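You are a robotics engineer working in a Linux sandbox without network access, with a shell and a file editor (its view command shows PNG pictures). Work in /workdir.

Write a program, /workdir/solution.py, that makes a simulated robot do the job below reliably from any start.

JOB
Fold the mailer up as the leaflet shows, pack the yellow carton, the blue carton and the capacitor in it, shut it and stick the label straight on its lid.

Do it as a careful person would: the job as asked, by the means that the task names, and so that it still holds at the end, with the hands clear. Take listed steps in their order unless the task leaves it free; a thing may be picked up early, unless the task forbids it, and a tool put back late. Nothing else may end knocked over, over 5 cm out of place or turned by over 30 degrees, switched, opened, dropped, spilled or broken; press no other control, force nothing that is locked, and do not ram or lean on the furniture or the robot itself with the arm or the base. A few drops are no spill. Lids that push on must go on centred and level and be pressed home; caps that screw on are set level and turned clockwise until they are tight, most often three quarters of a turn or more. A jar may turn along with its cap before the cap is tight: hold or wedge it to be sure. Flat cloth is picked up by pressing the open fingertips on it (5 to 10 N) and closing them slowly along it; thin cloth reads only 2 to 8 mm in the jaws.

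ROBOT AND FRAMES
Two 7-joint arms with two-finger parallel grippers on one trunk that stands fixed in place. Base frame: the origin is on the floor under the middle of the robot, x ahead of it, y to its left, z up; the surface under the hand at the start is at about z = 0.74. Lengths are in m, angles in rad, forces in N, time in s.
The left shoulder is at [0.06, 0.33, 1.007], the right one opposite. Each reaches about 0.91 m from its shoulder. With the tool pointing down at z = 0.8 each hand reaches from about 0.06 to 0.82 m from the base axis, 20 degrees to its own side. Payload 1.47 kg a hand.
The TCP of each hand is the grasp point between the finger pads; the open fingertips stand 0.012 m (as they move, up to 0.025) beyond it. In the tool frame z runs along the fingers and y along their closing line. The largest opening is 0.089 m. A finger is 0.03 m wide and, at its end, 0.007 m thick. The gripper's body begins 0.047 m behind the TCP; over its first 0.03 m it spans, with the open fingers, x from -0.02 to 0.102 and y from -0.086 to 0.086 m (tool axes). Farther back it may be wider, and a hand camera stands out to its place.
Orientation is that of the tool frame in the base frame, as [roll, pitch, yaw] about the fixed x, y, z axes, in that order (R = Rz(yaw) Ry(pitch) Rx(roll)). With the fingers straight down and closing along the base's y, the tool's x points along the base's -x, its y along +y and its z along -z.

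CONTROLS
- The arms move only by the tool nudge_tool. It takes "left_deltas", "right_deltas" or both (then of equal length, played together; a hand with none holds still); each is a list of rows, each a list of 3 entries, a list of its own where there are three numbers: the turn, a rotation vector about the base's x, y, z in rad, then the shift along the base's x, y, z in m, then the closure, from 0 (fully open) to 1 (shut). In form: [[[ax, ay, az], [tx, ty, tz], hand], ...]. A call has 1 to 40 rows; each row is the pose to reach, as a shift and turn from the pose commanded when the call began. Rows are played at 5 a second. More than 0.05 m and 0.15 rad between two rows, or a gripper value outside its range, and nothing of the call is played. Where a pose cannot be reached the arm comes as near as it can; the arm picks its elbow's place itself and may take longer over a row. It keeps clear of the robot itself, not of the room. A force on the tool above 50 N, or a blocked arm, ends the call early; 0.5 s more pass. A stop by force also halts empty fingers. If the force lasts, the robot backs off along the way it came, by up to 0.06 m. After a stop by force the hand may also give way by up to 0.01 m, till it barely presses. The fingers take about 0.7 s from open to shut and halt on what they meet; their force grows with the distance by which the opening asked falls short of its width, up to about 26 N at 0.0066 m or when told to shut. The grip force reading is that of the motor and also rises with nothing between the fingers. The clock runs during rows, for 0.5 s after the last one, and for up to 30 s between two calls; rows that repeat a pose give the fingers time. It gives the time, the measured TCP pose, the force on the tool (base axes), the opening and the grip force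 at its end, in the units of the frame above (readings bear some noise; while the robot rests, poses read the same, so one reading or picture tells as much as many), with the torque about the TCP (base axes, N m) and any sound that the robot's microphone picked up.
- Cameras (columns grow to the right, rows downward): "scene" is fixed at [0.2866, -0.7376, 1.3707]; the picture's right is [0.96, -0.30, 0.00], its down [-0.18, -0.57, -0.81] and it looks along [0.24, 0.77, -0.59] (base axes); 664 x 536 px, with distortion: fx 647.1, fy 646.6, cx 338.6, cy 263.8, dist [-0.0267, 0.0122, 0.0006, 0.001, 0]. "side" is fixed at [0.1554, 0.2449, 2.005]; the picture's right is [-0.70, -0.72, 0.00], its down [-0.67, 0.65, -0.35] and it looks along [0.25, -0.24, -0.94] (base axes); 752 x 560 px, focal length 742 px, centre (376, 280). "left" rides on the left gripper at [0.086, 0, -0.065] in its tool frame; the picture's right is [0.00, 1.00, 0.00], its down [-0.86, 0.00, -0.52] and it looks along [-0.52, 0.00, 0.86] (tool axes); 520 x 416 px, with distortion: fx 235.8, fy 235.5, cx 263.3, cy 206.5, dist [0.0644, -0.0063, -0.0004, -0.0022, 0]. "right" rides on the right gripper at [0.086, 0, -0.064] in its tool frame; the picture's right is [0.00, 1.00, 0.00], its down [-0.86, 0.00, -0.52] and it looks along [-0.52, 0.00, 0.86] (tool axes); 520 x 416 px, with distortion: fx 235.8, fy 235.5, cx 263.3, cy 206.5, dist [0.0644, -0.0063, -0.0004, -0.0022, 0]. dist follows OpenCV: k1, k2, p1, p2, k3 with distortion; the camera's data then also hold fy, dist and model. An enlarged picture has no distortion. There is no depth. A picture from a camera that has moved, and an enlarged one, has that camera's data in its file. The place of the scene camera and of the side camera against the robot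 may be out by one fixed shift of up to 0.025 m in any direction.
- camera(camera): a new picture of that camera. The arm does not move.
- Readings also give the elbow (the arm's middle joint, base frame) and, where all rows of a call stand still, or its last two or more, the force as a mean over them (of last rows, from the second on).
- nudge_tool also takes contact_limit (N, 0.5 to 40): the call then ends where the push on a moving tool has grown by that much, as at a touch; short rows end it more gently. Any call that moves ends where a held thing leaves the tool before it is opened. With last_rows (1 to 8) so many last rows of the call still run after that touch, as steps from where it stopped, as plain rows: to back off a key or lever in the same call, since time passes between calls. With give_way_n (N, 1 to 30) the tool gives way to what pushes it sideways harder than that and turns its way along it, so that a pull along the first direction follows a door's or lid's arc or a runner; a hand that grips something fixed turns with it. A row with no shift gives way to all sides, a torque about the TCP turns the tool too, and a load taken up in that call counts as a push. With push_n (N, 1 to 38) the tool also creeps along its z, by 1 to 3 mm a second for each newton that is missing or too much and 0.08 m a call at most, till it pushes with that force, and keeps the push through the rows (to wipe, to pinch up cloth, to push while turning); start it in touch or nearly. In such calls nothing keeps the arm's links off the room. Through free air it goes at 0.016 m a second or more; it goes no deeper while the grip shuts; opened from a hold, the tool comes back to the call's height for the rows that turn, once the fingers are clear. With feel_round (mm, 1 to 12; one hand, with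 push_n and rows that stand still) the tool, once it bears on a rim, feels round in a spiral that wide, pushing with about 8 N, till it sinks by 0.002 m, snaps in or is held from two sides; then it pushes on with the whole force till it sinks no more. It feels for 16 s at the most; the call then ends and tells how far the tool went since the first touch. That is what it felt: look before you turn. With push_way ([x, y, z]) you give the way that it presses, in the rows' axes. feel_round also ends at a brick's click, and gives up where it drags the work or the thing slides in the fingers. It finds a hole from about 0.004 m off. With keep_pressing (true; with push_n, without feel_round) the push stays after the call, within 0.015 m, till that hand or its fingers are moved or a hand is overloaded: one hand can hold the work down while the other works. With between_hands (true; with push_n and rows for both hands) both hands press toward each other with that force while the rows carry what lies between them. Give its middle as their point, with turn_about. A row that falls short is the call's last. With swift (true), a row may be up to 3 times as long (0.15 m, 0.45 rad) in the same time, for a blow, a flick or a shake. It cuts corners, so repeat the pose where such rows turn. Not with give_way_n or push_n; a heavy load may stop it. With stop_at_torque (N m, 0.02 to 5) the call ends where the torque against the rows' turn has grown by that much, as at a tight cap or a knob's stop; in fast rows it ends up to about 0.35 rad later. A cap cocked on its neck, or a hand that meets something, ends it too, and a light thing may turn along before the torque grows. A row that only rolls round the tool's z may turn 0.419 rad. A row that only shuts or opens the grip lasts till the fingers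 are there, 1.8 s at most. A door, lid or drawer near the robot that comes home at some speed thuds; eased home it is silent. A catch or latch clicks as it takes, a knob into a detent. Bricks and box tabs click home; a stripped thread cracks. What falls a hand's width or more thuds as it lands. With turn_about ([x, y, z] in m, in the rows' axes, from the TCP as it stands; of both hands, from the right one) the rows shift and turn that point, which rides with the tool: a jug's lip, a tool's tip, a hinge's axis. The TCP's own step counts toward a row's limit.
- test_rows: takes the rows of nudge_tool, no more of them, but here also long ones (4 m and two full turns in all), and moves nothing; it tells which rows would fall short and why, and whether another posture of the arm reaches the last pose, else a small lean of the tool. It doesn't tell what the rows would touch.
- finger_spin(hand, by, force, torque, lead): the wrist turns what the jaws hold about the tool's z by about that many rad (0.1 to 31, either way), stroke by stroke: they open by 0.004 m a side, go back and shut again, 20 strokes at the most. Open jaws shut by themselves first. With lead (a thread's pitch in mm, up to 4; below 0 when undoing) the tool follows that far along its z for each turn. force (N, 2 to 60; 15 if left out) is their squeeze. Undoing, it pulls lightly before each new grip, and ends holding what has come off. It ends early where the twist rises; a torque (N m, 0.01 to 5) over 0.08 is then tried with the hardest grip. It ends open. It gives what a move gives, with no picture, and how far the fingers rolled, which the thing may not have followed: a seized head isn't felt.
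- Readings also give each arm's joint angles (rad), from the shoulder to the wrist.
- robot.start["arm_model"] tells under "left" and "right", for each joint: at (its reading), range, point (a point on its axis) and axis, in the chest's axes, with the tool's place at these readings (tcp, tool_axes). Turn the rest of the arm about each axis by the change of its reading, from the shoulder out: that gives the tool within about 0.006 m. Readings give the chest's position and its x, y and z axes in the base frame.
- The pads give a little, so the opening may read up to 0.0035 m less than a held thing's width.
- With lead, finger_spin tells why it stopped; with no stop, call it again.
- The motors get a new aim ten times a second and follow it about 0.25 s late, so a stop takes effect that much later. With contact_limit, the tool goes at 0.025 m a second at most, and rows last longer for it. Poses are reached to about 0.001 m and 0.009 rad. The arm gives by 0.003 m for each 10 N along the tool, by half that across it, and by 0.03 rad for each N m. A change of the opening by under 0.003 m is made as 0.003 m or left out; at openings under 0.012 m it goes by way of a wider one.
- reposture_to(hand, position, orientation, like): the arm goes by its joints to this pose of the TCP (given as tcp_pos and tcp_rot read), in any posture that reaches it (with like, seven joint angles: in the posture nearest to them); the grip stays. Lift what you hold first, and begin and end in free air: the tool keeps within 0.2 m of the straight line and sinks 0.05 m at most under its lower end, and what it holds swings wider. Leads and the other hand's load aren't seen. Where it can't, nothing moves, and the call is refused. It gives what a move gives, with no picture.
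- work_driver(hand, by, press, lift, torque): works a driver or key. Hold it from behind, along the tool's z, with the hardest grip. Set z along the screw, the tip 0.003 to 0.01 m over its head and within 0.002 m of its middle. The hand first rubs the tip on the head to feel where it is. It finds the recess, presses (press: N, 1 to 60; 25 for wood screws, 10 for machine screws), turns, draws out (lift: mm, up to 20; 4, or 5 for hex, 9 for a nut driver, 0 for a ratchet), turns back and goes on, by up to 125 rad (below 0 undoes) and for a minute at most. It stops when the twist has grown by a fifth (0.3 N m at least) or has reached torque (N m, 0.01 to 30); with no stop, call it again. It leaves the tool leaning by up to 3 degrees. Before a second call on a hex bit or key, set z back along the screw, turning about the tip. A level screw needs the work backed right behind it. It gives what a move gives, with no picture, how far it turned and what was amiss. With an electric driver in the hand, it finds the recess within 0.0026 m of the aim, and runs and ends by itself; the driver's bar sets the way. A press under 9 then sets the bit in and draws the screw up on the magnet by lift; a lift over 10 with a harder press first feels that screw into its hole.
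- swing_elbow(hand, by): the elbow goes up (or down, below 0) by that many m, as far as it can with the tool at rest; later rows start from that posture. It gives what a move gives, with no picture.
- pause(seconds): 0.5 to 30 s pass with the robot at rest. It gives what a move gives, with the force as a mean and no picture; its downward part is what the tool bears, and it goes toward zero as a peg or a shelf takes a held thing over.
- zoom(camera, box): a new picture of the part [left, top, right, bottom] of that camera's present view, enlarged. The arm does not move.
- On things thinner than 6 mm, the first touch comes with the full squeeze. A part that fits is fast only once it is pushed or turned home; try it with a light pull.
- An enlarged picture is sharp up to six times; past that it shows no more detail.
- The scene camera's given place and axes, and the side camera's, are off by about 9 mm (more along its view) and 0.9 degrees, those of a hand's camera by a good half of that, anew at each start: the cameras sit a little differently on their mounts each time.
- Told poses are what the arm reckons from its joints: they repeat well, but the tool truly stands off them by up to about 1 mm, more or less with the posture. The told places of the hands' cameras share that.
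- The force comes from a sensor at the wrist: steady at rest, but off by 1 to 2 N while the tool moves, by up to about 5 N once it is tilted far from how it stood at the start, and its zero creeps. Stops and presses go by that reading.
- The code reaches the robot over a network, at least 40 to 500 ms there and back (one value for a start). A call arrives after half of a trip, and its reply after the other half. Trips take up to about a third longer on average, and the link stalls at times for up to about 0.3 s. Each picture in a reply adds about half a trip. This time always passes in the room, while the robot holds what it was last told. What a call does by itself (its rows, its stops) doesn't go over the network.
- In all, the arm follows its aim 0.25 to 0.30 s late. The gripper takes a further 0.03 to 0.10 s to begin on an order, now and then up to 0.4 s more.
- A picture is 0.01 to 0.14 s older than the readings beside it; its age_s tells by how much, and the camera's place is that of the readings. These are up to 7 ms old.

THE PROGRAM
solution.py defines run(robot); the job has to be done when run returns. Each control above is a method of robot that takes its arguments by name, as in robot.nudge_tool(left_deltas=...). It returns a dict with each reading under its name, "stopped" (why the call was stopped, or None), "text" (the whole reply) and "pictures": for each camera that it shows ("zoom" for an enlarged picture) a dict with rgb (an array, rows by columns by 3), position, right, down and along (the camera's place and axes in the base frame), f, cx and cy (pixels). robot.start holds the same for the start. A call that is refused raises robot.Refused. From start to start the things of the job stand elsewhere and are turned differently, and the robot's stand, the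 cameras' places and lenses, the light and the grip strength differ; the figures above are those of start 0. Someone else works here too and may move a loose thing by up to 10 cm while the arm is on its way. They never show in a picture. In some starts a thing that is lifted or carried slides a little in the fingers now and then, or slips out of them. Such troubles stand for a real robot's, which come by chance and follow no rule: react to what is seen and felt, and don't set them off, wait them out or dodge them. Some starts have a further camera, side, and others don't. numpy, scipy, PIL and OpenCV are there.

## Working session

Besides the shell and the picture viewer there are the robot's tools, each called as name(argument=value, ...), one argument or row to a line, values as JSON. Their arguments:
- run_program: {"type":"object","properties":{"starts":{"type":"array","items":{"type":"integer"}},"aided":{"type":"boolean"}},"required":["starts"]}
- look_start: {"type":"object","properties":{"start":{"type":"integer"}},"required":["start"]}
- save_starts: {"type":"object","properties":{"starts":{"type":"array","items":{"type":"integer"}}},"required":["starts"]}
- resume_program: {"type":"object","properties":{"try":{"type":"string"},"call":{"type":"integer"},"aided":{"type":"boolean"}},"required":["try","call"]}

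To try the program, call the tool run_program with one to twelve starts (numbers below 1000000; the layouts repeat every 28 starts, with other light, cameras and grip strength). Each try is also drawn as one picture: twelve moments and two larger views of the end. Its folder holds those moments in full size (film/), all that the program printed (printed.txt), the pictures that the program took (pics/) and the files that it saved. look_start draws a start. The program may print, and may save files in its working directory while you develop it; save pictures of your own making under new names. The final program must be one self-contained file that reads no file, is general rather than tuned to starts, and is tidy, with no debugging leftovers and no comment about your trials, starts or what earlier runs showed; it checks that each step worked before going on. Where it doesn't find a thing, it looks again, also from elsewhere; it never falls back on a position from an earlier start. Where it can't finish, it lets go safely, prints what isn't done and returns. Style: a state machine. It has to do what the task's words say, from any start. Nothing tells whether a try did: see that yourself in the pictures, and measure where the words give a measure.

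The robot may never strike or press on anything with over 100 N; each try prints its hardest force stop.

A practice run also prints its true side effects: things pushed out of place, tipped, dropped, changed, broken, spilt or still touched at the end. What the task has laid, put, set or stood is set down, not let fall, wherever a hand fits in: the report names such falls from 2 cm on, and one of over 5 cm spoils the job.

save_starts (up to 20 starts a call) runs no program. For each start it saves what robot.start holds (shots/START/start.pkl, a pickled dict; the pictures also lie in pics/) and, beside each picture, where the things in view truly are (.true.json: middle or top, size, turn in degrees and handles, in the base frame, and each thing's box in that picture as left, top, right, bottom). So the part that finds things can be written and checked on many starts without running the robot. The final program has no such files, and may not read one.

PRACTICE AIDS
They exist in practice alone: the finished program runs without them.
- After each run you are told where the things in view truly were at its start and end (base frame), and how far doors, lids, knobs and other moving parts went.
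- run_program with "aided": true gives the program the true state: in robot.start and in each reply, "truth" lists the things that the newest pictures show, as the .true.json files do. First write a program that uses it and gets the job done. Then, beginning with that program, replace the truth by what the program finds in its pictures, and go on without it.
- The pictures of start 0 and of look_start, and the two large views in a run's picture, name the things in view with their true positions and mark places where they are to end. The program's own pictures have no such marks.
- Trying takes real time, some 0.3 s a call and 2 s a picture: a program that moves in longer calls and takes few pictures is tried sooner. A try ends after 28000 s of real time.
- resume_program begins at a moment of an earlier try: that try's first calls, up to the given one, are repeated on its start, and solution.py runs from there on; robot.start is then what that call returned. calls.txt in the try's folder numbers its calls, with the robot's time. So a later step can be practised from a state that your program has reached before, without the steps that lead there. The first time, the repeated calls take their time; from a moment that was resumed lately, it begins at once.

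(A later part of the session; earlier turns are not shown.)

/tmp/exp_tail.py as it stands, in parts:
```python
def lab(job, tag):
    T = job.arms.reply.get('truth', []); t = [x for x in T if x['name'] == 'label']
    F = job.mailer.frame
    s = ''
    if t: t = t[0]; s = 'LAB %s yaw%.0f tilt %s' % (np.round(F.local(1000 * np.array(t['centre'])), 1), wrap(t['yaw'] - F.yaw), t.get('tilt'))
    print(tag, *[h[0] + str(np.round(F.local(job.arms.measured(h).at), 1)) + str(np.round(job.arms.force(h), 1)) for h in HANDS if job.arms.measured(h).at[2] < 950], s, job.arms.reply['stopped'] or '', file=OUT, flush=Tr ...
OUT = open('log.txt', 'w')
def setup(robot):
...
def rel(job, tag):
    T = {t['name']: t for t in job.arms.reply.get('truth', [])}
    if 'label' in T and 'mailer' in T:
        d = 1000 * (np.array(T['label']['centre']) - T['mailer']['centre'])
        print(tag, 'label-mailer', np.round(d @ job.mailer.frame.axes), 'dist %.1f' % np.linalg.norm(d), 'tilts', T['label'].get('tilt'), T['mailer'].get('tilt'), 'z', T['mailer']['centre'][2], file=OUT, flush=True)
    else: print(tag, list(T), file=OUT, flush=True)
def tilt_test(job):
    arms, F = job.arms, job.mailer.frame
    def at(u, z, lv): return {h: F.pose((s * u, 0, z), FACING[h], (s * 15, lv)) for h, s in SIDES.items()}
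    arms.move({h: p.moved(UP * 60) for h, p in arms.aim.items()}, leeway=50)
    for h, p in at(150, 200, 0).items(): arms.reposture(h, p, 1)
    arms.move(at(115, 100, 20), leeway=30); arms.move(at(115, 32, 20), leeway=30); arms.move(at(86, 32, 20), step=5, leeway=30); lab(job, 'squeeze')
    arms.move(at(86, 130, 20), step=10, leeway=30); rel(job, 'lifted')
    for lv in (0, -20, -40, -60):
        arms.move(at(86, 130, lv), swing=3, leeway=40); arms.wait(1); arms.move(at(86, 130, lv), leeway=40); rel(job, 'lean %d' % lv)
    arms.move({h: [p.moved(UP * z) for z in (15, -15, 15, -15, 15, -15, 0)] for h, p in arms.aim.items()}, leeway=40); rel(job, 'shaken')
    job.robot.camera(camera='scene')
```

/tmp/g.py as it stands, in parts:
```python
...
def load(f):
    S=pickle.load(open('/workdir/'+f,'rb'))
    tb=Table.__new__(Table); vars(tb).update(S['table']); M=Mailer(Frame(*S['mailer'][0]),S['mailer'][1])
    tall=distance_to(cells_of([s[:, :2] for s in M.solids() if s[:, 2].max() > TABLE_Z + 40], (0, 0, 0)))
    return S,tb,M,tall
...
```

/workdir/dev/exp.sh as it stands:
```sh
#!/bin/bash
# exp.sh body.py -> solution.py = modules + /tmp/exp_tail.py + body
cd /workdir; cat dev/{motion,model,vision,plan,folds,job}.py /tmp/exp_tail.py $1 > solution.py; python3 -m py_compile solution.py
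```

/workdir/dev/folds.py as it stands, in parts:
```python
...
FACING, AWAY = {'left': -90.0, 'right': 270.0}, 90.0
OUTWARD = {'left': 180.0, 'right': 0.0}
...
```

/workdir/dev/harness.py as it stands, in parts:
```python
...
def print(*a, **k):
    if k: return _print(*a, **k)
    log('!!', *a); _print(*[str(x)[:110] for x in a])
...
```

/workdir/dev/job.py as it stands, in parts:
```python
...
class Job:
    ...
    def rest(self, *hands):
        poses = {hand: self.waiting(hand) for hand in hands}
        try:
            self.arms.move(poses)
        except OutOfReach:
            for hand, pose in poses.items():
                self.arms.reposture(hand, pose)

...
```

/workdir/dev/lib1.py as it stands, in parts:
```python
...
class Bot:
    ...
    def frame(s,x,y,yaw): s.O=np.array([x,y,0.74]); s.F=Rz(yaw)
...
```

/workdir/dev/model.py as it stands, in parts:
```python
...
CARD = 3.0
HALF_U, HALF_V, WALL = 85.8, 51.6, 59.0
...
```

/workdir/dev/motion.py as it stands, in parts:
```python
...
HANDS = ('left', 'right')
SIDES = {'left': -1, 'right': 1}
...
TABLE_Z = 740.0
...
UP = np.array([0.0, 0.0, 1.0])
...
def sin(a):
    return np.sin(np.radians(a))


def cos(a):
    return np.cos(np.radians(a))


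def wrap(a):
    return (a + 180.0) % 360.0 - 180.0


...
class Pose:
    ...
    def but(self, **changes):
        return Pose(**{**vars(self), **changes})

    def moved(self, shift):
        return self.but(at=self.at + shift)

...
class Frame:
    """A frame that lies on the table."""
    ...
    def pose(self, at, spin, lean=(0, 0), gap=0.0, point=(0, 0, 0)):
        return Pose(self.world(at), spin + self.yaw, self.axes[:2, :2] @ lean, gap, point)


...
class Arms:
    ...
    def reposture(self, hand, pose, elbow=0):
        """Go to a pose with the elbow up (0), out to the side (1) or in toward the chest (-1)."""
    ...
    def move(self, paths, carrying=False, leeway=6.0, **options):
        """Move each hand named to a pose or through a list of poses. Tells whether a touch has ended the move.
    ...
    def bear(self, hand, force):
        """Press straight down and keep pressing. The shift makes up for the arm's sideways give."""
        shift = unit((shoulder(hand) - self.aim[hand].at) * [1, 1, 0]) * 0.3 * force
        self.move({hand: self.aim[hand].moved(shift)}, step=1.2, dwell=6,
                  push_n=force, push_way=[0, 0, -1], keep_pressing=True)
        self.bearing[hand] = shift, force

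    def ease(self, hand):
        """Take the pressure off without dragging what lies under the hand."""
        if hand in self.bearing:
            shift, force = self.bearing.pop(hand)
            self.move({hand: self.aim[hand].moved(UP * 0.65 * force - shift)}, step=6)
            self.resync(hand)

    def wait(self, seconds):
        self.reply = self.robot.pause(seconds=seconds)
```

resume_program(
  try="runs/088_start179",
  call=495,
  aided=true,
)

```text
start 179: the program ran to its end; ended at 1227 s after 25 calls; force stops 0; side effects: sp box right side is still touched; sp box left side is still touched; picture: runs/090_start179/film.png
truly, at the start (base frame, m): mailer middle [0.597, 0.13, 0.741], turned 152.0 degrees; yellow carton middle [0.561, 0.48, 0.749], turned 149.0 degrees; mailer inside top [0.595, 0.127, 0.743], turned 152.0 degrees; blue carton middle [0.691, 0.353, 0.748], turned 123.0 degrees; capacitor middle [0.52, 0.334, 0.749], turned 99.0 degrees; label middle [0.509, -0.194, 0.816], turned -112.0 degrees; mailer right lid wing middle [0.437, 0.034, 0.741], turned to 0.0 degrees (shut 90.0, open 0.0); mailer tuck flap middle [0.486, -0.078, 0.741], turned to -0.0 degrees (shut 90.0, open 0.0); mailer right front ear middle [0.542, 0.25, 0.741], turned to -0.0 degrees (shut 90.0, open 0.0); mailer lid middle [0.521, -0.011, 0.741], turned to -0.0 degrees (shut 90.0, open 0.0); mailer right back ear middle [0.467, 0.109, 0.741], turned to 0.0 degrees (shut 90.0, open 0.0); mailer right inner wall middle [0.438, 0.215, 0.741], turned to -0.0 degrees (shut 90.0, open 0.0); mailer right wall top middle [0.466, 0.2, 0.741], turned to -0.0 degrees (shut 90.0, open 0.0); mailer back wall middle [0.559, 0.058, 0.741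], turned to -0.0 degrees (shut 90.0, open 0.0); folded blue t-shirt middle [0.67, 0.733, 0.769], turned -89.0 degrees; folded blue t-shirt middle [0.666, 0.723, 0.749], turned -91.0 degrees
truly, at the end (base frame, m): mailer middle [0.558, 0.228, 0.861], turned -85.0 degrees; mailer inside top [0.557, 0.228, 0.866], turned -85.0 degrees; blue carton middle [0.545, 0.18, 0.836], turned -2.0 degrees; label middle [0.499, 0.202, 0.859], turned -85.0 degrees; mailer right wall top middle [0.508, 0.141, 0.873], turned to 91.9 degrees (shut 90.0, open 0.0); mailer left wall top middle [0.494, 0.304, 0.878], turned to 91.2 degrees (shut 90.0, open 0.0); mailer right outer wall middle [0.536, 0.14, 0.866], turned to 90.5 degrees (shut 90.0, open 0.0); mailer left outer wall middle [0.522, 0.31, 0.871], turned to 90.5 degrees (shut 90.0, open 0.0); mailer right inner wall middle [0.535, 0.147, 0.866], turned to 87.4 degrees (shut 90.0, open 0.0); mailer right lid wing middle [0.53, 0.152, 0.869], turned to 94.5 degrees (shut 90.0, open 0.0); mailer left inner wall middle [0.522, 0.303, 0.871], turned to 88.1 degrees (shut 90.0, open 0.0); mailer left lid wing middle [0.517, 0.297, 0.873], turned to 93.9 degrees (shut 90.0, open 0.0); mailer right front ear middle [0.53, 0.144, 0.838], turned to 91.2 degrees (shut 90.0, open 0.0); mailer lid middle [0.503, 0.223, 0.876], turned to 91.2 degrees (shut 90.0, open 0.0); mailer back wall middle [0.542, 0.225, 0.918], turned to 91.1 degrees (shut 90.0, open 0.0); mailer tuck flap middle [0.518, 0.225, 0.821], turned to 88.3 degrees (shut 90.0, open 0.0)
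truly, parts that move: mailer right lid wing turns from 90 (shut) to 0 (open) degrees: 0 at the start, 0 to 94.6 on the way, 94.5 at the end; mailer tuck flap turns from 90 (shut) to 0 (open) degrees: -0 at the start, -0 to 88.3 on the way, 88.3 at the end; mailer right front ear turns from 90 (shut) to 0 (open) degrees: -0 at the start, -0 to 91.2 on the way, 91.2 at the end; mailer lid turns from 90 (shut) to 0 (open) degrees: -0 at the start, -0 to 91.5 on the way, 91.2 at the end; mailer right back ear turns from 90 (shut) to 0 (open) degrees: 0 at the start, 0 to 0 on the way, 0 at the end; mailer right inner wall turns from 90 (shut) to 0 (open) degrees: -0 at the start, -0 to 87.4 on the way, 87.4 at the end; mailer right wall top turns from 90 (shut) to 0 (open) degrees: -0 at the start, -0 to 92 on the way, 91.9 at the end; mailer back wall turns from 90 (shut) to 0 (open) degrees: -0 at the start, -0 to 91.2 on the way, 91.1 at the end
```

```bash
cd /workdir; cat runs/090_start179/log.txt | cut -c1-200
```

```text
start l[  9.1  28.  169.1][-0.4 -1.5  1.4] LAB [21.  -0.5 60. ] yaw-1 tilt 3 
start label-mailer [21. -0. 59.] dist 62.6 tilts 3 0 z 0.741
squeeze l[-98.    2.4  32.3][-1.7 16.6  4. ] r[97.5  5.2 31.6][  1.5 -18.    5. ] LAB [20.3  3.6 60. ] yaw0 tilt 3 
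lifted label-mailer [21.  1. 58.] dist 61.7 tilts 3 1 z 0.837
lean 0 label-mailer [ 22. -22.  54.] dist 62.0 tilts 22 20 z 0.839
lean -20 label-mailer [ 23. -50.  34.] dist 64.3 tilts 42 39 z 0.844
lean -40 label-mailer [ 21. -58.  15.] dist 63.1 tilts 61 59 z 0.852
lean -60 label-mailer [ 22. -60.  -4.] dist 63.7 tilts 79 77 z 0.862
shaken label-mailer [ 22. -61.  -2.] dist 64.5 tilts 78 76 z 0.861
```

```bash
cd /workdir
cat >> /tmp/exp_tail.py <<'E'
def label_frame(job):
    arms = job.arms; a = arms.aim['left']; f = Frame(0, 0, a.spin - 180); o = a.at - f.axes @ (-10, 27, 107)
    return Frame(o[0], o[1], a.spin - 180, TABLE_Z + WALL + CARD)
def near_spin(job, poses, hand='left'):
    s = job.arms.aim[hand].spin
    return [p.but(spin=s + wrap(p.spin - s)) for p in poses]
E
cp /tmp/exp_tail.py dev/exp_tail.py
cat > /tmp/exp2.py <<'E'
def run(robot):
    job, T = setup(robot); arms = job.arms
    lab(job, 'start'); rel(job, 'start')
    label = label_frame(job)
    dabs = near_spin(job, [label.pose((a, b, z), OUTWARD['left']) for b in (27, 13, 0, -13, -27) for a in (-10, 10) for z in (7, 0, -6, -6, -6, 7)])
    arms.move({'left': dabs}); arms.move({'left': dabs[-1].moved(UP * 60)}); rel(job, 'dabbed')
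    try: tilt_test(job)
    except Exception as e: print(repr(e), file=OUT)
E
dev/exp.sh /tmp/exp2.py
```

```text
(no output)
```

resume_program(
  try="runs/088_start179",
  call=495,
  aided=true,
)

```text
start 179: the program ran to its end; ended at 1243 s after 28 calls; force stops 0; side effects: sp box right side is still touched; sp box left side is still touched; picture: runs/091_start179/film.png
truly, at the start (base frame, m): mailer middle [0.597, 0.13, 0.741], turned 152.0 degrees; yellow carton middle [0.561, 0.48, 0.749], turned 149.0 degrees; mailer inside top [0.595, 0.127, 0.743], turned 152.0 degrees; blue carton middle [0.691, 0.353, 0.748], turned 123.0 degrees; capacitor middle [0.52, 0.334, 0.749], turned 99.0 degrees; label middle [0.509, -0.194, 0.816], turned -112.0 degrees; mailer right lid wing middle [0.437, 0.034, 0.741], turned to 0.0 degrees (shut 90.0, open 0.0); mailer tuck flap middle [0.486, -0.078, 0.741], turned to -0.0 degrees (shut 90.0, open 0.0); mailer right front ear middle [0.542, 0.25, 0.741], turned to -0.0 degrees (shut 90.0, open 0.0); mailer lid middle [0.521, -0.011, 0.741], turned to -0.0 degrees (shut 90.0, open 0.0); mailer right back ear middle [0.467, 0.109, 0.741], turned to 0.0 degrees (shut 90.0, open 0.0); mailer right inner wall middle [0.438, 0.215, 0.741], turned to -0.0 degrees (shut 90.0, open 0.0); mailer right wall top middle [0.466, 0.2, 0.741], turned to -0.0 degrees (shut 90.0, open 0.0); mailer back wall middle [0.559, 0.058, 0.741], turned to -0.0 degrees (shut 90.0, open 0.0); folded blue t-shirt middle [0.67, 0.733, 0.769], turned -89.0 degrees; folded blue t-shirt middle [0.666, 0.723, 0.749], turned -91.0 degrees
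truly, at the end (base frame, m): mailer middle [0.558, 0.228, 0.863], turned -85.0 degrees; mailer inside top [0.558, 0.228, 0.867], turned -85.0 degrees; blue carton middle [0.546, 0.18, 0.838], turned 0.0 degrees; label middle [0.5, 0.201, 0.861], turned -85.0 degrees; mailer right wall top middle [0.509, 0.141, 0.876], turned to 91.8 degrees (shut 90.0, open 0.0); mailer left wall top middle [0.494, 0.304, 0.88], turned to 91.2 degrees (shut 90.0, open 0.0); mailer right outer wall middle [0.538, 0.14, 0.868], turned to 90.5 degrees (shut 90.0, open 0.0); mailer left outer wall middle [0.522, 0.31, 0.872], turned to 90.5 degrees (shut 90.0, open 0.0); mailer right inner wall middle [0.537, 0.147, 0.869], turned to 87.5 degrees (shut 90.0, open 0.0); mailer left inner wall middle [0.522, 0.303, 0.872], turned to 88.1 degrees (shut 90.0, open 0.0); mailer right lid wing middle [0.531, 0.152, 0.871], turned to 94.5 degrees (shut 90.0, open 0.0); mailer left lid wing middle [0.518, 0.297, 0.875], turned to 93.9 degrees (shut 90.0, open 0.0); mailer right front ear middle [0.531, 0.144, 0.84], turned to 91.2 degrees (shut 90.0, open 0.0); mailer lid middle [0.504, 0.222, 0.878], turned to 91.2 degrees (shut 90.0, open 0.0); mailer back wall middle [0.543, 0.225, 0.92], turned to 91.1 degrees (shut 90.0, open 0.0); mailer tuck flap middle [0.518, 0.225, 0.823], turned to 88.3 degrees (shut 90.0, open 0.0)
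truly, parts that move: mailer right lid wing turns from 90 (shut) to 0 (open) degrees: 0 at the start, 0 to 94.6 on the way, 94.5 at the end; mailer tuck flap turns from 90 (shut) to 0 (open) degrees: -0 at the start, -0 to 88.3 on the way, 88.3 at the end; mailer right front ear turns from 90 (shut) to 0 (open) degrees: -0 at the start, -0 to 91.2 on the way, 91.2 at the end; mailer lid turns from 90 (shut) to 0 (open) degrees: -0 at the start, -0 to 91.5 on the way, 91.2 at the end; mailer right back ear turns from 90 (shut) to 0 (open) degrees: 0 at the start, 0 to 0 on the way, 0 at the end; mailer right inner wall turns from 90 (shut) to 0 (open) degrees: -0 at the start, -0 to 87.5 on the way, 87.5 at the end; mailer right wall top turns from 90 (shut) to 0 (open) degrees: -0 at the start, -0 to 92 on the way, 91.8 at the end; mailer back wall turns from 90 (shut) to 0 (open) degrees: -0 at the start, -0 to 91.2 on the way, 91.1 at the end
```

```bash
cd /workdir; cat runs/091_start179/log.txt | cut -c1-200
```

```text
start l[  9.1  28.  169.1][-0.4 -1.5  1.4] LAB [21.  -0.5 60. ] yaw-1 tilt 3 
start label-mailer [21. -0. 59.] dist 62.6 tilts 3 0 z 0.741
dabbed label-mailer [21. -0. 59.] dist 62.6 tilts 3 0 z 0.741
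squeeze l[-98.    1.5  32.3][-2.7 15.6  4. ] r[97.8  4.9 31.9][  0.3 -19.4   5.1] LAB [20.4  5.6 60. ] yaw0 tilt 3 
lifted label-mailer [21. -0. 58.] dist 61.7 tilts 3 1 z 0.836
lean 0 label-mailer [ 22. -21.  54.] dist 61.7 tilts 22 20 z 0.839
lean -20 label-mailer [ 23. -49.  34.] dist 63.6 tilts 42 39 z 0.845
lean -40 label-mailer [ 22. -58.  16.] dist 63.8 tilts 60 58 z 0.853
lean -60 label-mailer [ 23. -60.  -3.] dist 64.0 tilts 79 76 z 0.864
shaken label-mailer [ 23. -60.  -2.] dist 64.0 tilts 77 75 z 0.863
```

```bash
cd /workdir
cat > /tmp/exp2.py <<'E'
def run(robot):
    job, T = setup(robot); arms = job.arms
    lab(job, 'start'); rel(job, 'start')
    label = label_frame(job)
    for b, f in ((0, 10), (0, 28), (22, 20), (-22, 20)):
        p = near_spin(job, [label.pose((0, b, z), OUTWARD['left']) for z in (15, 1)])
        arms.move({'left': p}); arms.bear('left', f); arms.wait(3); lab(job, 'press'); arms.ease('left'); arms.move({'left': p[0]})
    arms.move({'left': p[0].moved(UP * 60)}); rel(job, 'pressed')
    try: tilt_test(job)
    except Exception as e: print(repr(e), file=OUT)
E
sed -i 's/for lv in (0, -20, -40, -60):/for lv in (-30,):/; s/; arms.wait(1); arms.move(at(86, 130, lv), leeway=40); rel/; rel/' /tmp/exp_tail.py; dev/exp.sh /tmp/exp2.py; ls start0/pics; python3 - <<'E'
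import json,glob
for f in glob.glob('/workdir/shots/0/pics/*scene*.true.json'):
    d=json.load(open(f))
    d=d if isinstance(d,list) else d.get('things',d)
    for t in d:
        if 'label' in t['name'] or 'goal' in json.dumps(t): print(t)
E
```

```text
000_left.json
000_left.png
000_right.json
000_right.png
000_scene.json
000_scene.png
000_side.json
000_side.png
{'name': 'label', 'centre': [0.56, -0.348, 0.816], 'size': [0.05, 0.068, 0.0], 'yaw': -121.0, 'tilt': 0, 'foot_top_z': [0.815, 0.816], 'box': [437, 408, 507, 458]}
```

resume_program(
  try="runs/088_start179",
  call=495,
  aided=true,
)

```text
start 179: the program ran to its end; ended at 1255 s after 35 calls; force stops 0; side effects: sp box right side is still touched; sp box left side is still touched; picture: runs/092_start179/film.png
truly, at the start (base frame, m): mailer middle [0.597, 0.13, 0.741], turned 152.0 degrees; yellow carton middle [0.561, 0.48, 0.749], turned 149.0 degrees; mailer inside top [0.595, 0.127, 0.743], turned 152.0 degrees; blue carton middle [0.691, 0.353, 0.748], turned 123.0 degrees; capacitor middle [0.52, 0.334, 0.749], turned 99.0 degrees; label middle [0.509, -0.194, 0.816], turned -112.0 degrees; mailer right lid wing middle [0.437, 0.034, 0.741], turned to 0.0 degrees (shut 90.0, open 0.0); mailer tuck flap middle [0.486, -0.078, 0.741], turned to -0.0 degrees (shut 90.0, open 0.0); mailer right front ear middle [0.542, 0.25, 0.741], turned to -0.0 degrees (shut 90.0, open 0.0); mailer lid middle [0.521, -0.011, 0.741], turned to -0.0 degrees (shut 90.0, open 0.0); mailer right back ear middle [0.467, 0.109, 0.741], turned to 0.0 degrees (shut 90.0, open 0.0); mailer right inner wall middle [0.438, 0.215, 0.741], turned to -0.0 degrees (shut 90.0, open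 0.0); mailer right wall top middle [0.466, 0.2, 0.741], turned to -0.0 degrees (shut 90.0, open 0.0); mailer back wall middle [0.559, 0.058, 0.741], turned to -0.0 degrees (shut 90.0, open 0.0); folded blue t-shirt middle [0.67, 0.733, 0.769], turned -89.0 degrees; folded blue t-shirt middle [0.666, 0.723, 0.749], turned -91.0 degrees
truly, at the end (base frame, m): mailer middle [0.552, 0.227, 0.847], turned -85.0 degrees; mailer inside top [0.553, 0.227, 0.851], turned -85.0 degrees; blue carton middle [0.53, 0.177, 0.832], turned 2.0 degrees; label middle [0.499, 0.201, 0.872], turned -85.0 degrees; mailer right wall top middle [0.514, 0.141, 0.884], turned to 91.9 degrees (shut 90.0, open 0.0); mailer left wall top middle [0.501, 0.304, 0.889], turned to 91.2 degrees (shut 90.0, open 0.0); mailer left outer wall middle [0.523, 0.31, 0.87], turned to 90.5 degrees (shut 90.0, open 0.0); mailer right outer wall middle [0.536, 0.139, 0.864], turned to 90.5 degrees (shut 90.0, open 0.0); mailer right inner wall middle [0.536, 0.146, 0.865], turned to 87.4 degrees (shut 90.0, open 0.0); mailer left inner wall middle [0.523, 0.302, 0.87], turned to 88.1 degrees (shut 90.0, open 0.0); mailer right lid wing middle [0.532, 0.151, 0.869], turned to 94.1 degrees (shut 90.0, open 0.0); mailer left lid wing middle [0.52, 0.297, 0.874], turned to 93.9 degrees (shut 90.0, open 0.0); mailer right front ear middle [0.518, 0.142, 0.842], turned to 91.2 degrees (shut 90.0, open 0.0); mailer lid middle [0.51, 0.222, 0.885], turned to 91.3 degrees (shut 90.0, open 0.0); mailer back wall middle [0.563, 0.226, 0.905], turned to 91.1 degrees (shut 90.0, open 0.0); mailer tuck flap middle [0.498, 0.223, 0.83], turned to 88.2 degrees (shut 90.0, open 0.0)
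truly, parts that move: mailer right lid wing turns from 90 (shut) to 0 (open) degrees: 0 at the start, 0 to 94.6 on the way, 94.1 at the end; mailer tuck flap turns from 90 (shut) to 0 (open) degrees: -0 at the start, -0 to 88.2 on the way, 88.2 at the end; mailer right front ear turns from 90 (shut) to 0 (open) degrees: -0 at the start, -0 to 91.2 on the way, 91.2 at the end; mailer lid turns from 90 (shut) to 0 (open) degrees: -0 at the start, -0 to 91.5 on the way, 91.3 at the end; mailer right back ear turns from 90 (shut) to 0 (open) degrees: 0 at the start, 0 to 0 on the way, 0 at the end; mailer right inner wall turns from 90 (shut) to 0 (open) degrees: -0 at the start, -0 to 87.4 on the way, 87.4 at the end; mailer right wall top turns from 90 (shut) to 0 (open) degrees: -0 at the start, -0 to 92 on the way, 91.9 at the end; mailer back wall turns from 90 (shut) to 0 (open) degrees: -0 at the start, -0 to 91.2 on the way, 91.1 at the end
```

```bash
cd /workdir; cat runs/092_start179/log.txt | cut -c1-200
```

```text
start l[  9.1  28.  169.1][-0.4 -1.5  1.4] LAB [21.  -0.5 60. ] yaw-1 tilt 3 
start label-mailer [21. -0. 59.] dist 62.6 tilts 3 0 z 0.741
press l[18.6 -0.1 60.5][-0.1 -0.6  9.4] LAB [21.  -0.5 60. ] yaw-1 tilt 3 
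press l[18.3  0.3 60.3][ 1.4 -1.  28.2] LAB [21.  -0.5 60. ] yaw-1 tilt 3 
press l[18.9 22.5 61.5][ 1.1 -1.2 19.2] LAB [21.  -0.5 60. ] yaw-1 tilt 3 
press l[ 17.5 -21.7  59.3][ 0.1  0.4 19. ] LAB [21.  -0.5 60. ] yaw-1 tilt 3 
pressed label-mailer [21. -0. 59.] dist 62.6 tilts 3 0 z 0.741
squeeze l[-97.4   1.1  32. ][-2.8 15.9  3.8] r[98.2  5.1 31.8][  1.2 -18.2   4.7] LAB [21.2  2.5 60. ] yaw0 tilt 3 
lifted label-mailer [21. -0. 58.] dist 61.7 tilts 3 1 z 0.837
lean -30 label-mailer [ 22. -55.  24.] dist 63.7 tilts 52 49 z 0.848
shaken label-mailer [ 22. -55.  25.] dist 64.1 tilts 51 48 z 0.847
```

```bash
cd /workdir; ls -t v | grep -i 'leaf' | head; ls runs | head -30 | tr '\n' ' '
```

```text
leaf2.png
leaf.png
003_start0 004_start0 005_start0 006_start24 007_start24 008_start24 009_start24 010_start24 011_start24 012_start24 013_start24 014_start24 015_start24 016_start24 017_start24 018_start24 019_start24 020_start24 021_start24 022_start24 023_start24 024_start24 025_start24 026_start24 027_start24 028_start24 029_start24 030_start24 031_start24 032_start24 
```

View /workdir/start0/pics/000_side.png

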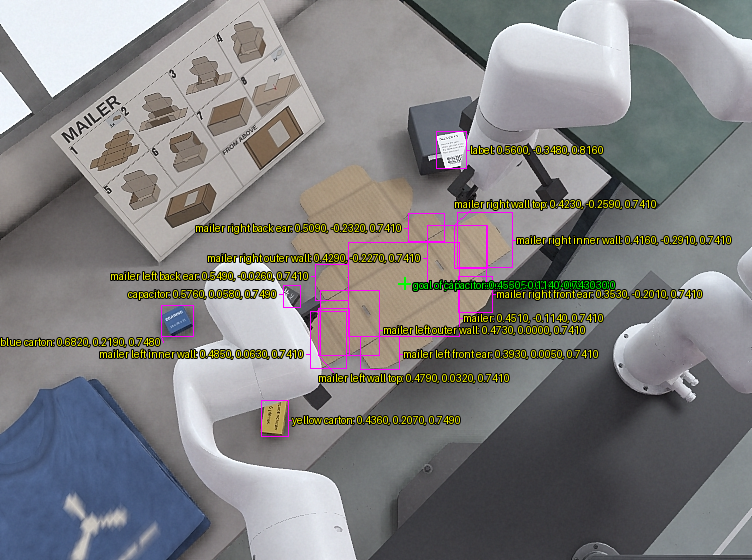

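View /workdir/v/leaf2.png

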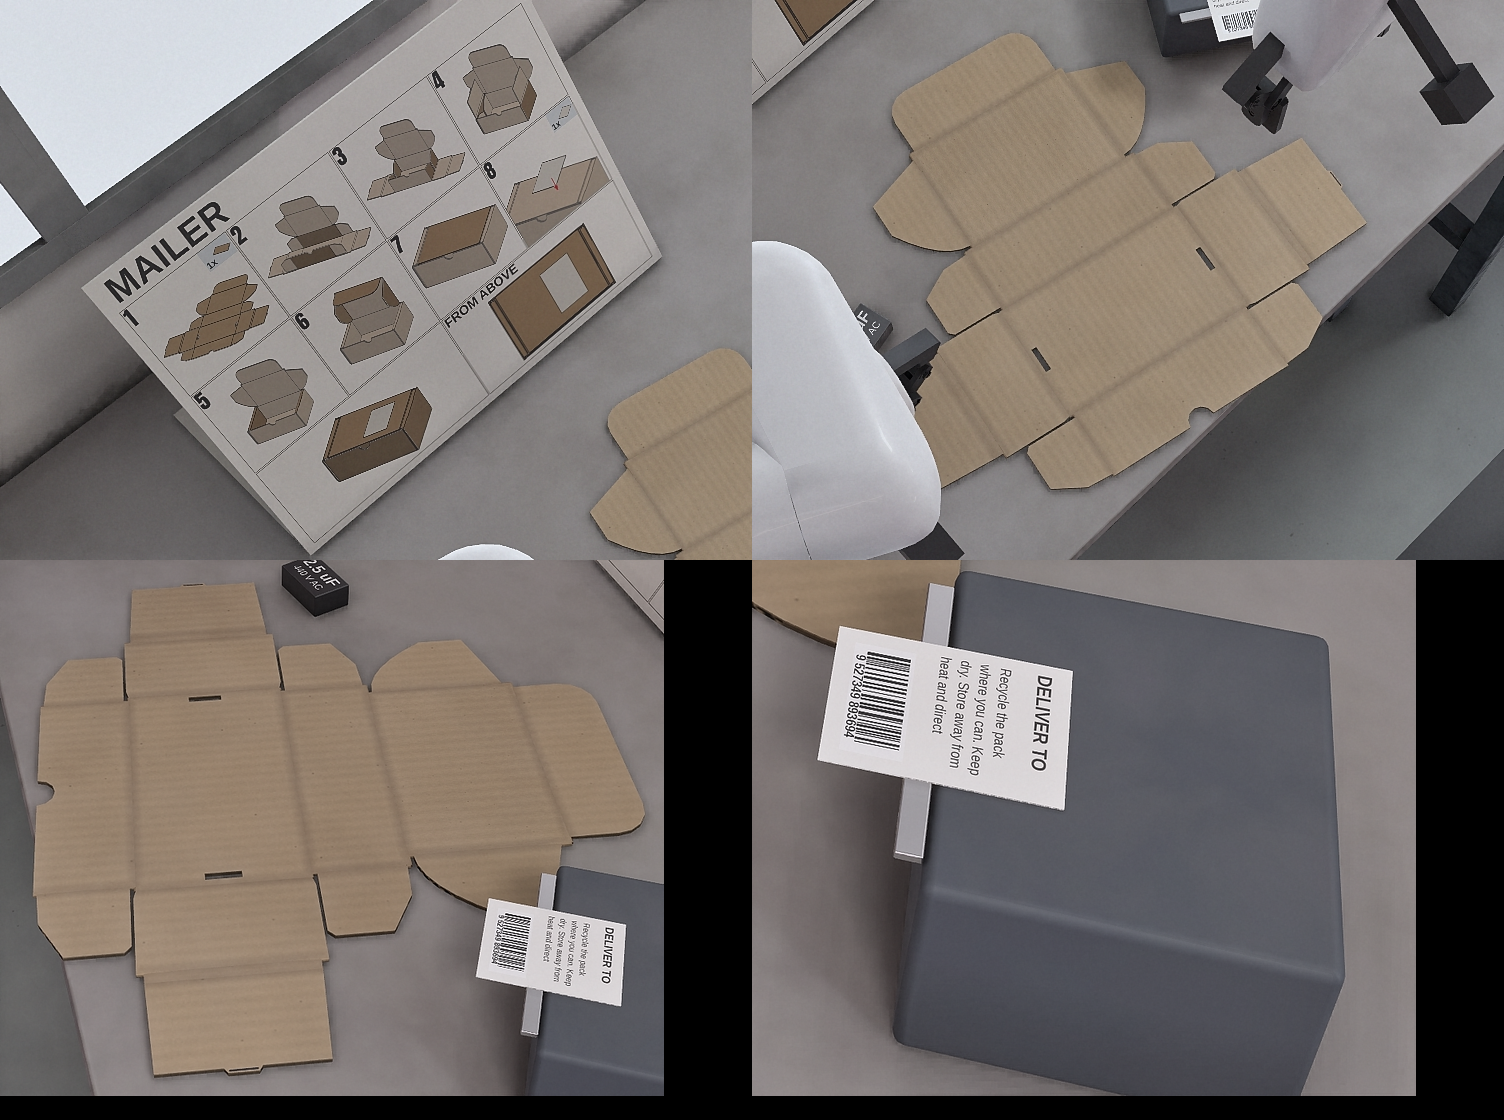

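```bash
cd /workdir && ls runs/07[56]*/ runs/04[567]*/ | head -50; for r in runs/075* runs/076*; do echo $r; cat $r/log.txt 2>/dev/null | sed 's/ J\[[^]]*\]//g' | cut -c1-190 | head -24; done
```

```text
runs/045_start24/:
calls.txt
film
film.png
log.txt
pics
printed.txt
s01_.png
s02_.png
s03_.png
s04_.png
s05_.png
s06_.png
solution.py

runs/046_start24/:
calls.txt
film
film.png
log.txt
pics
printed.txt
s01_.png
s02_.png
s03_.png
s04_.png
s05_.png
solution.py

runs/047_start24/:
calls.txt
film
film.png
log.txt
pics
printed.txt
s01_.png
s02_.png
s03_.png
s04_.png
s05_.png
s06_.png
solution.py

runs/075_start55/:
calls.txt
film
film.png
log.txt
pics
runs/075_start55
== stick call 480 t1081 real0 J [55,-36,-41,131,-23,79,123] [17,-43,-38,171,-78,9,-39]
LAB before 481 True [19.5,-3.1,60] {'size': [0.05, 0.068, 0.0], 'yaw': -85.0, 'tilt': 3, 'foot_top_z': [0.798, 0.802]}
  . 482 t1082 stick_label l [18.5,17.5,63.8] [0.1,1.1,0.4] g0.0 | lid=92 B=91 Rtop=93 Rin=86 Rout=90 tuck=88 F=89 Rfe=89 Lw=95 Ltop=88 Lout=90 Lfe=89 LAB [18.4,-4,61] yaw-0 tilt 7 
LAB up 483 True [18.4,-4,61] {'size': [0.05, 0.068, 0.0], 'yaw': -85.0, 'tilt': 7, 'foot_top_z': [0.796, 0.806]}
  . 484 t1084 stick_label l [18.4,17.9,73.2] [0.1,1,0.5] g0.0 | LAB [18.5,-3,66] yaw-1 tilt 17 
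LAB up 485 True [18.5,-3,66] {'size': [0.05, 0.068, 0.0], 'yaw': -86.0, 'tilt': 17, 'foot_top_z': [0.794, 0.819]}
  . 486 t1085 stick_label l [18.4,18.1,81] [0.2,1.2,0.4] g0.0 | Rw=94 LAB [19.6,-2.1,72] yaw-2 tilt 25 
LAB up 487 True [19.6,-2.1,72] {'size': [0.05, 0.068, 0.0], 'yaw': -87.0, 'tilt': 25, 'foot_top_z': [0.795, 0.83]}
  . 488 t1086 stick_label l [18.3,18.2,80.2] [0.2,1.1,0.5] g20.0 | LAB [19.6,9,71] yaw-2 tilt 24 
LAB open 489 True [19.6,9,71] {'size': [0.05, 0.068, 0.0], 'yaw': -87.0, 'tilt': 24, 'foot_top_z': [0.795, 0.828]}
== end call 489 t1086 real11
runs/076_start55
== stick call 480 t1081 real0 J [55,-36,-41,131,-23,79,123] [17,-43,-38,171,-78,9,-39]
  . 481 t1085 stick_label r [20.5,-24.1,69.7] [-0.1,-0.1,0.8] g0.0 | lid=92 F=89 tuck=88 B=91 Rtop=93 Rin=86 Rout=90 Lw=95 Ltop=88 Lin=91 Lout=90 LAB [19.5,-3.1,60] yaw-0 tilt 3 
  . 482 t1087 bear r [20.9,-25.1,64.7] [1,-1.5,5.4] g0.0 | 
LAB before 483 True [19.5,-3.1,60] yaw -0.04 tilt 3 [0.798, 0.802]
  . 484 t1089 stick_label l [19.5,19.3,61] [-0,1.3,5.2] g0.0 r [20.9,-25.1,64.7] [0.3,-1.4,5.4] g0.0 | Lfe=89 LAB [19.5,-3.1,60] yaw-0 tilt 3 
  . 485 t1090 stick_label l [18.9,18.4,61] [0.6,2.5,2.7] g0.0 r [20.9,-25.1,64.7] [0.3,-1.4,5.5] g0.0 | LAB [19.5,-3.1,60] yaw-0 tilt 3 
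  . 486 t1092 stick_label l [18.7,17.7,62.1] [0.1,1.2,0.6] g0.0 r [20.8,-25.1,64.8] [0.3,-1.4,5.5] g0.0 | LAB [19.5,-3.1,60] yaw-0 tilt 3 
  . 487 t1093 stick_label l [18.9,17.6,64.4] [0.1,1.1,0.6] g0.0 r [20.8,-25.1,64.8] [0.3,-1.4,5.5] g0.0 | LAB [19.5,-3.1,60] yaw-0 tilt 3 
  . 488 t1094 stick_label l [19,17.6,66.4] [0.1,1.1,0.6] g0.0 r [20.8,-25,64.8] [0.2,-1.3,5.5] g0.0 | LAB [19.5,-3.1,60] yaw-0 tilt 3 
  . 489 t1096 stick_label l [18.5,17.9,72.2] [0.1,1.2,0.5] g0.0 r [20.8,-25,64.8] [0.2,-1.3,5.4] g0.0 | LAB [19.5,-3.1,60] yaw-0 tilt 3 
  . 490 t1097 stick_label l [18,18,78.3] [0.2,1.2,0.5] g0.0 r [20.8,-25,64.8] [0.2,-1.3,5.4] g0.0 | LAB [19.5,-3.1,60] yaw-0 tilt 3 
  . 491 t1098 stick_label l [19.2,17.7,84.1] [0.1,1.1,0.6] g0.0 r [20.8,-25,64.8] [0.2,-1.2,5.4] g0.0 | LAB [19.5,-3.1,60] yaw-0 tilt 3 
LAB up 492 True [19.5,-3.1,60] yaw -0.04 tilt 3 [0.798, 0.802]
  . 493 t1099 ease r [20.5,-24.5,64.7] [0.2,-0.8,1.3] g0.0 | Rw=94 
  . 494 t1101 stick_label r [20.2,-23.4,70.9] [-0.3,0,0.7] g0.0 | LAB [19.5,-3.1,60] yaw-0 tilt 3 
  . 495 t1102 stick_label r [19.9,-23.4,76.5] [-0,-0,0.6] g0.0 | LAB [19.5,-3.1,60] yaw-0 tilt 3 
  . 496 t1104 stick_label r [20.2,-23.6,82.3] [-0.2,0.1,0.5] g0.0 | LAB [19.5,-3.1,60] yaw-0 tilt 3 
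LAB off 497 True [19.5,-3.1,60] yaw -0.04 tilt 3 [0.798, 0.802]
== end call 497 t1104 real37
```

```bash
cd /workdir && grep -a '^== peel' runs/086_start*/log.txt | cut -c1-70; cat > dev/patch_tilt.py <<'E'

def rel(job, tag):
    T = G['r'].fresh
    if 'label' in T and 'mailer' in T:
        d = 1000 * (np.array(T['label']['centre']) - T['mailer']['centre']) @ job.mailer.frame.axes
        t = T['mailer'].get('tilt', 0)
        log('REL', tag, 'label on box', np.array([d[0], d[1] * cos(t) + d[2] * sin(t), d[2] * cos(t) - d[1] * sin(t)]), 'tilts', T['label'].get('tilt'), t)
    else: log('REL', tag, list(T))
def tilt_test(job):
    arms, F = job.arms, job.mailer.frame
    def at(u, z, lv): return {h: F.pose((s * u, 0, z), FACING[h], (s * 15, lv)) for h, s in SIDES.items()}
    job.rest(*HANDS)
    for h, p in at(150, 200, 0).items(): arms.reposture(h, p, 1)
    arms.move({h: [at(115, 100, 20)[h], at(115, 32, 20)[h]] for h in HANDS}, leeway=30); arms.move(at(86, 32, 20), step=5, leeway=30)
    arms.move(at(86, 130, 20), step=10, leeway=30); rel(job, 'lifted')
    arms.move(at(86, 130, -35), swing=3, leeway=40, dwell=5); rel(job, 'tilted')
E
cat dev/patch_tilt.py > /tmp/p.py; cat >> /tmp/p.py <<'E'
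_insp = Job.inspect
def inspect(self):
    _insp(self); tilt_test(self)
Job.inspect = inspect
E
```

```text
runs/086_start116/log.txt:== peel call 382 t923 real1202 J [76,-30,-46
runs/086_start124/log.txt:== peel call 438 t1019 real1311 J [-48,-40,4
runs/086_start125/log.txt:== peel call 398 t968 real1234 J [11,-21,3,1
runs/086_start130/log.txt:== peel call 451 t1032 real1339 J [-49,-41,4
runs/086_start133/log.txt:== peel call 385 t938 real1240 J [11,-27,4,1
runs/086_start135/log.txt:== peel call 396 t935 real1229 J [71,-19,-47
runs/086_start136/log.txt:== peel call 427 t980 real1282 J [67,-31,-47
runs/086_start137/log.txt:== peel call 387 t884 real1154 J [72,-17,-46
runs/086_start138/log.txt:== peel call 421 t946 real1212 J [-34,-37,26
runs/086_start139/log.txt:== peel call 439 t1020 real1301 J [63,-29,-4
```

```bash
cd /workdir && ls && ls runs | tail -15 && cat /tmp/p.py && cat dev/patch_tilt.py && cat dev/exp.sh
```

```text
__pycache__
dev
dev_bak_066
dev_bak_067
dev_bak_070
dev_bak_071
dev_bak_078
dev_bak_080
final_088.py
pics
runs
shots
solution.py
start0
v
088_start169
088_start170
088_start171
088_start172
088_start173
088_start174
088_start175
088_start176
088_start177
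088_start178
088_start179
089_start179
090_start179
091_start179
092_start179

def rel(job, tag):
    T = G['r'].fresh
    if 'label' in T and 'mailer' in T:
        d = 1000 * (np.array(T['label']['centre']) - T['mailer']['centre']) @ job.mailer.frame.axes
        t = T['mailer'].get('tilt', 0)
        log('REL', tag, 'label on box', np.array([d[0], d[1] * cos(t) + d[2] * sin(t), d[2] * cos(t) - d[1] * sin(t)]), 'tilts', T['label'].get('tilt'), t)
    else: log('REL', tag, list(T))
def tilt_test(job):
    arms, F = job.arms, job.mailer.frame
    def at(u, z, lv): return {h: F.pose((s * u, 0, z), FACING[h], (s * 15, lv)) for h, s in SIDES.items()}
    job.rest(*HANDS)
    for h, p in at(150, 200, 0).items(): arms.reposture(h, p, 1)
    arms.move({h: [at(115, 100, 20)[h], at(115, 32, 20)[h]] for h in HANDS}, leeway=30); arms.move(at(86, 32, 20), step=5, leeway=30)
    arms.move(at(86, 130, 20), step=10, leeway=30); rel(job, 'lifted')
    arms.move(at(86, 130, -35), swing=3, leeway=40, dwell=5); rel(job, 'tilted')
_insp = Job.inspect
def inspect(self):
    _insp(self); tilt_test(self)
Job.inspect = inspect

def rel(job, tag):
    T = G['r'].fresh
    if 'label' in T and 'mailer' in T:
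        d = 1000 * (np.array(T['label']['centre']) - T['mailer']['centre']) @ job.mailer.frame.axes
        t = T['mailer'].get('tilt', 0)
        log('REL', tag, 'label on box', np.array([d[0], d[1] * cos(t) + d[2] * sin(t), d[2] * cos(t) - d[1] * sin(t)]), 'tilts', T['label'].get('tilt'), t)
    else: log('REL', tag, list(T))
def tilt_test(job):
    arms, F = job.arms, job.mailer.frame
    def at(u, z, lv): return {h: F.pose((s * u, 0, z), FACING[h], (s * 15, lv)) for h, s in SIDES.items()}
    job.rest(*HANDS)
    for h, p in at(150, 200, 0).items(): arms.reposture(h, p, 1)
    arms.move({h: [at(115, 100, 20)[h], at(115, 32, 20)[h]] for h in HANDS}, leeway=30); arms.move(at(86, 32, 20), step=5, leeway=30)
    arms.move(at(86, 130, 20), step=10, leeway=30); rel(job, 'lifted')
    arms.move(at(86, 130, -35), swing=3, leeway=40, dwell=5); rel(job, 'tilted')
#!/bin/bash
# exp.sh body.py -> solution.py = modules + /tmp/exp_tail.py + body
cd /workdir; cat dev/{motion,model,vision,plan,folds,job}.py /tmp/exp_tail.py $1 > solution.py; python3 -m py_compile solution.py
```

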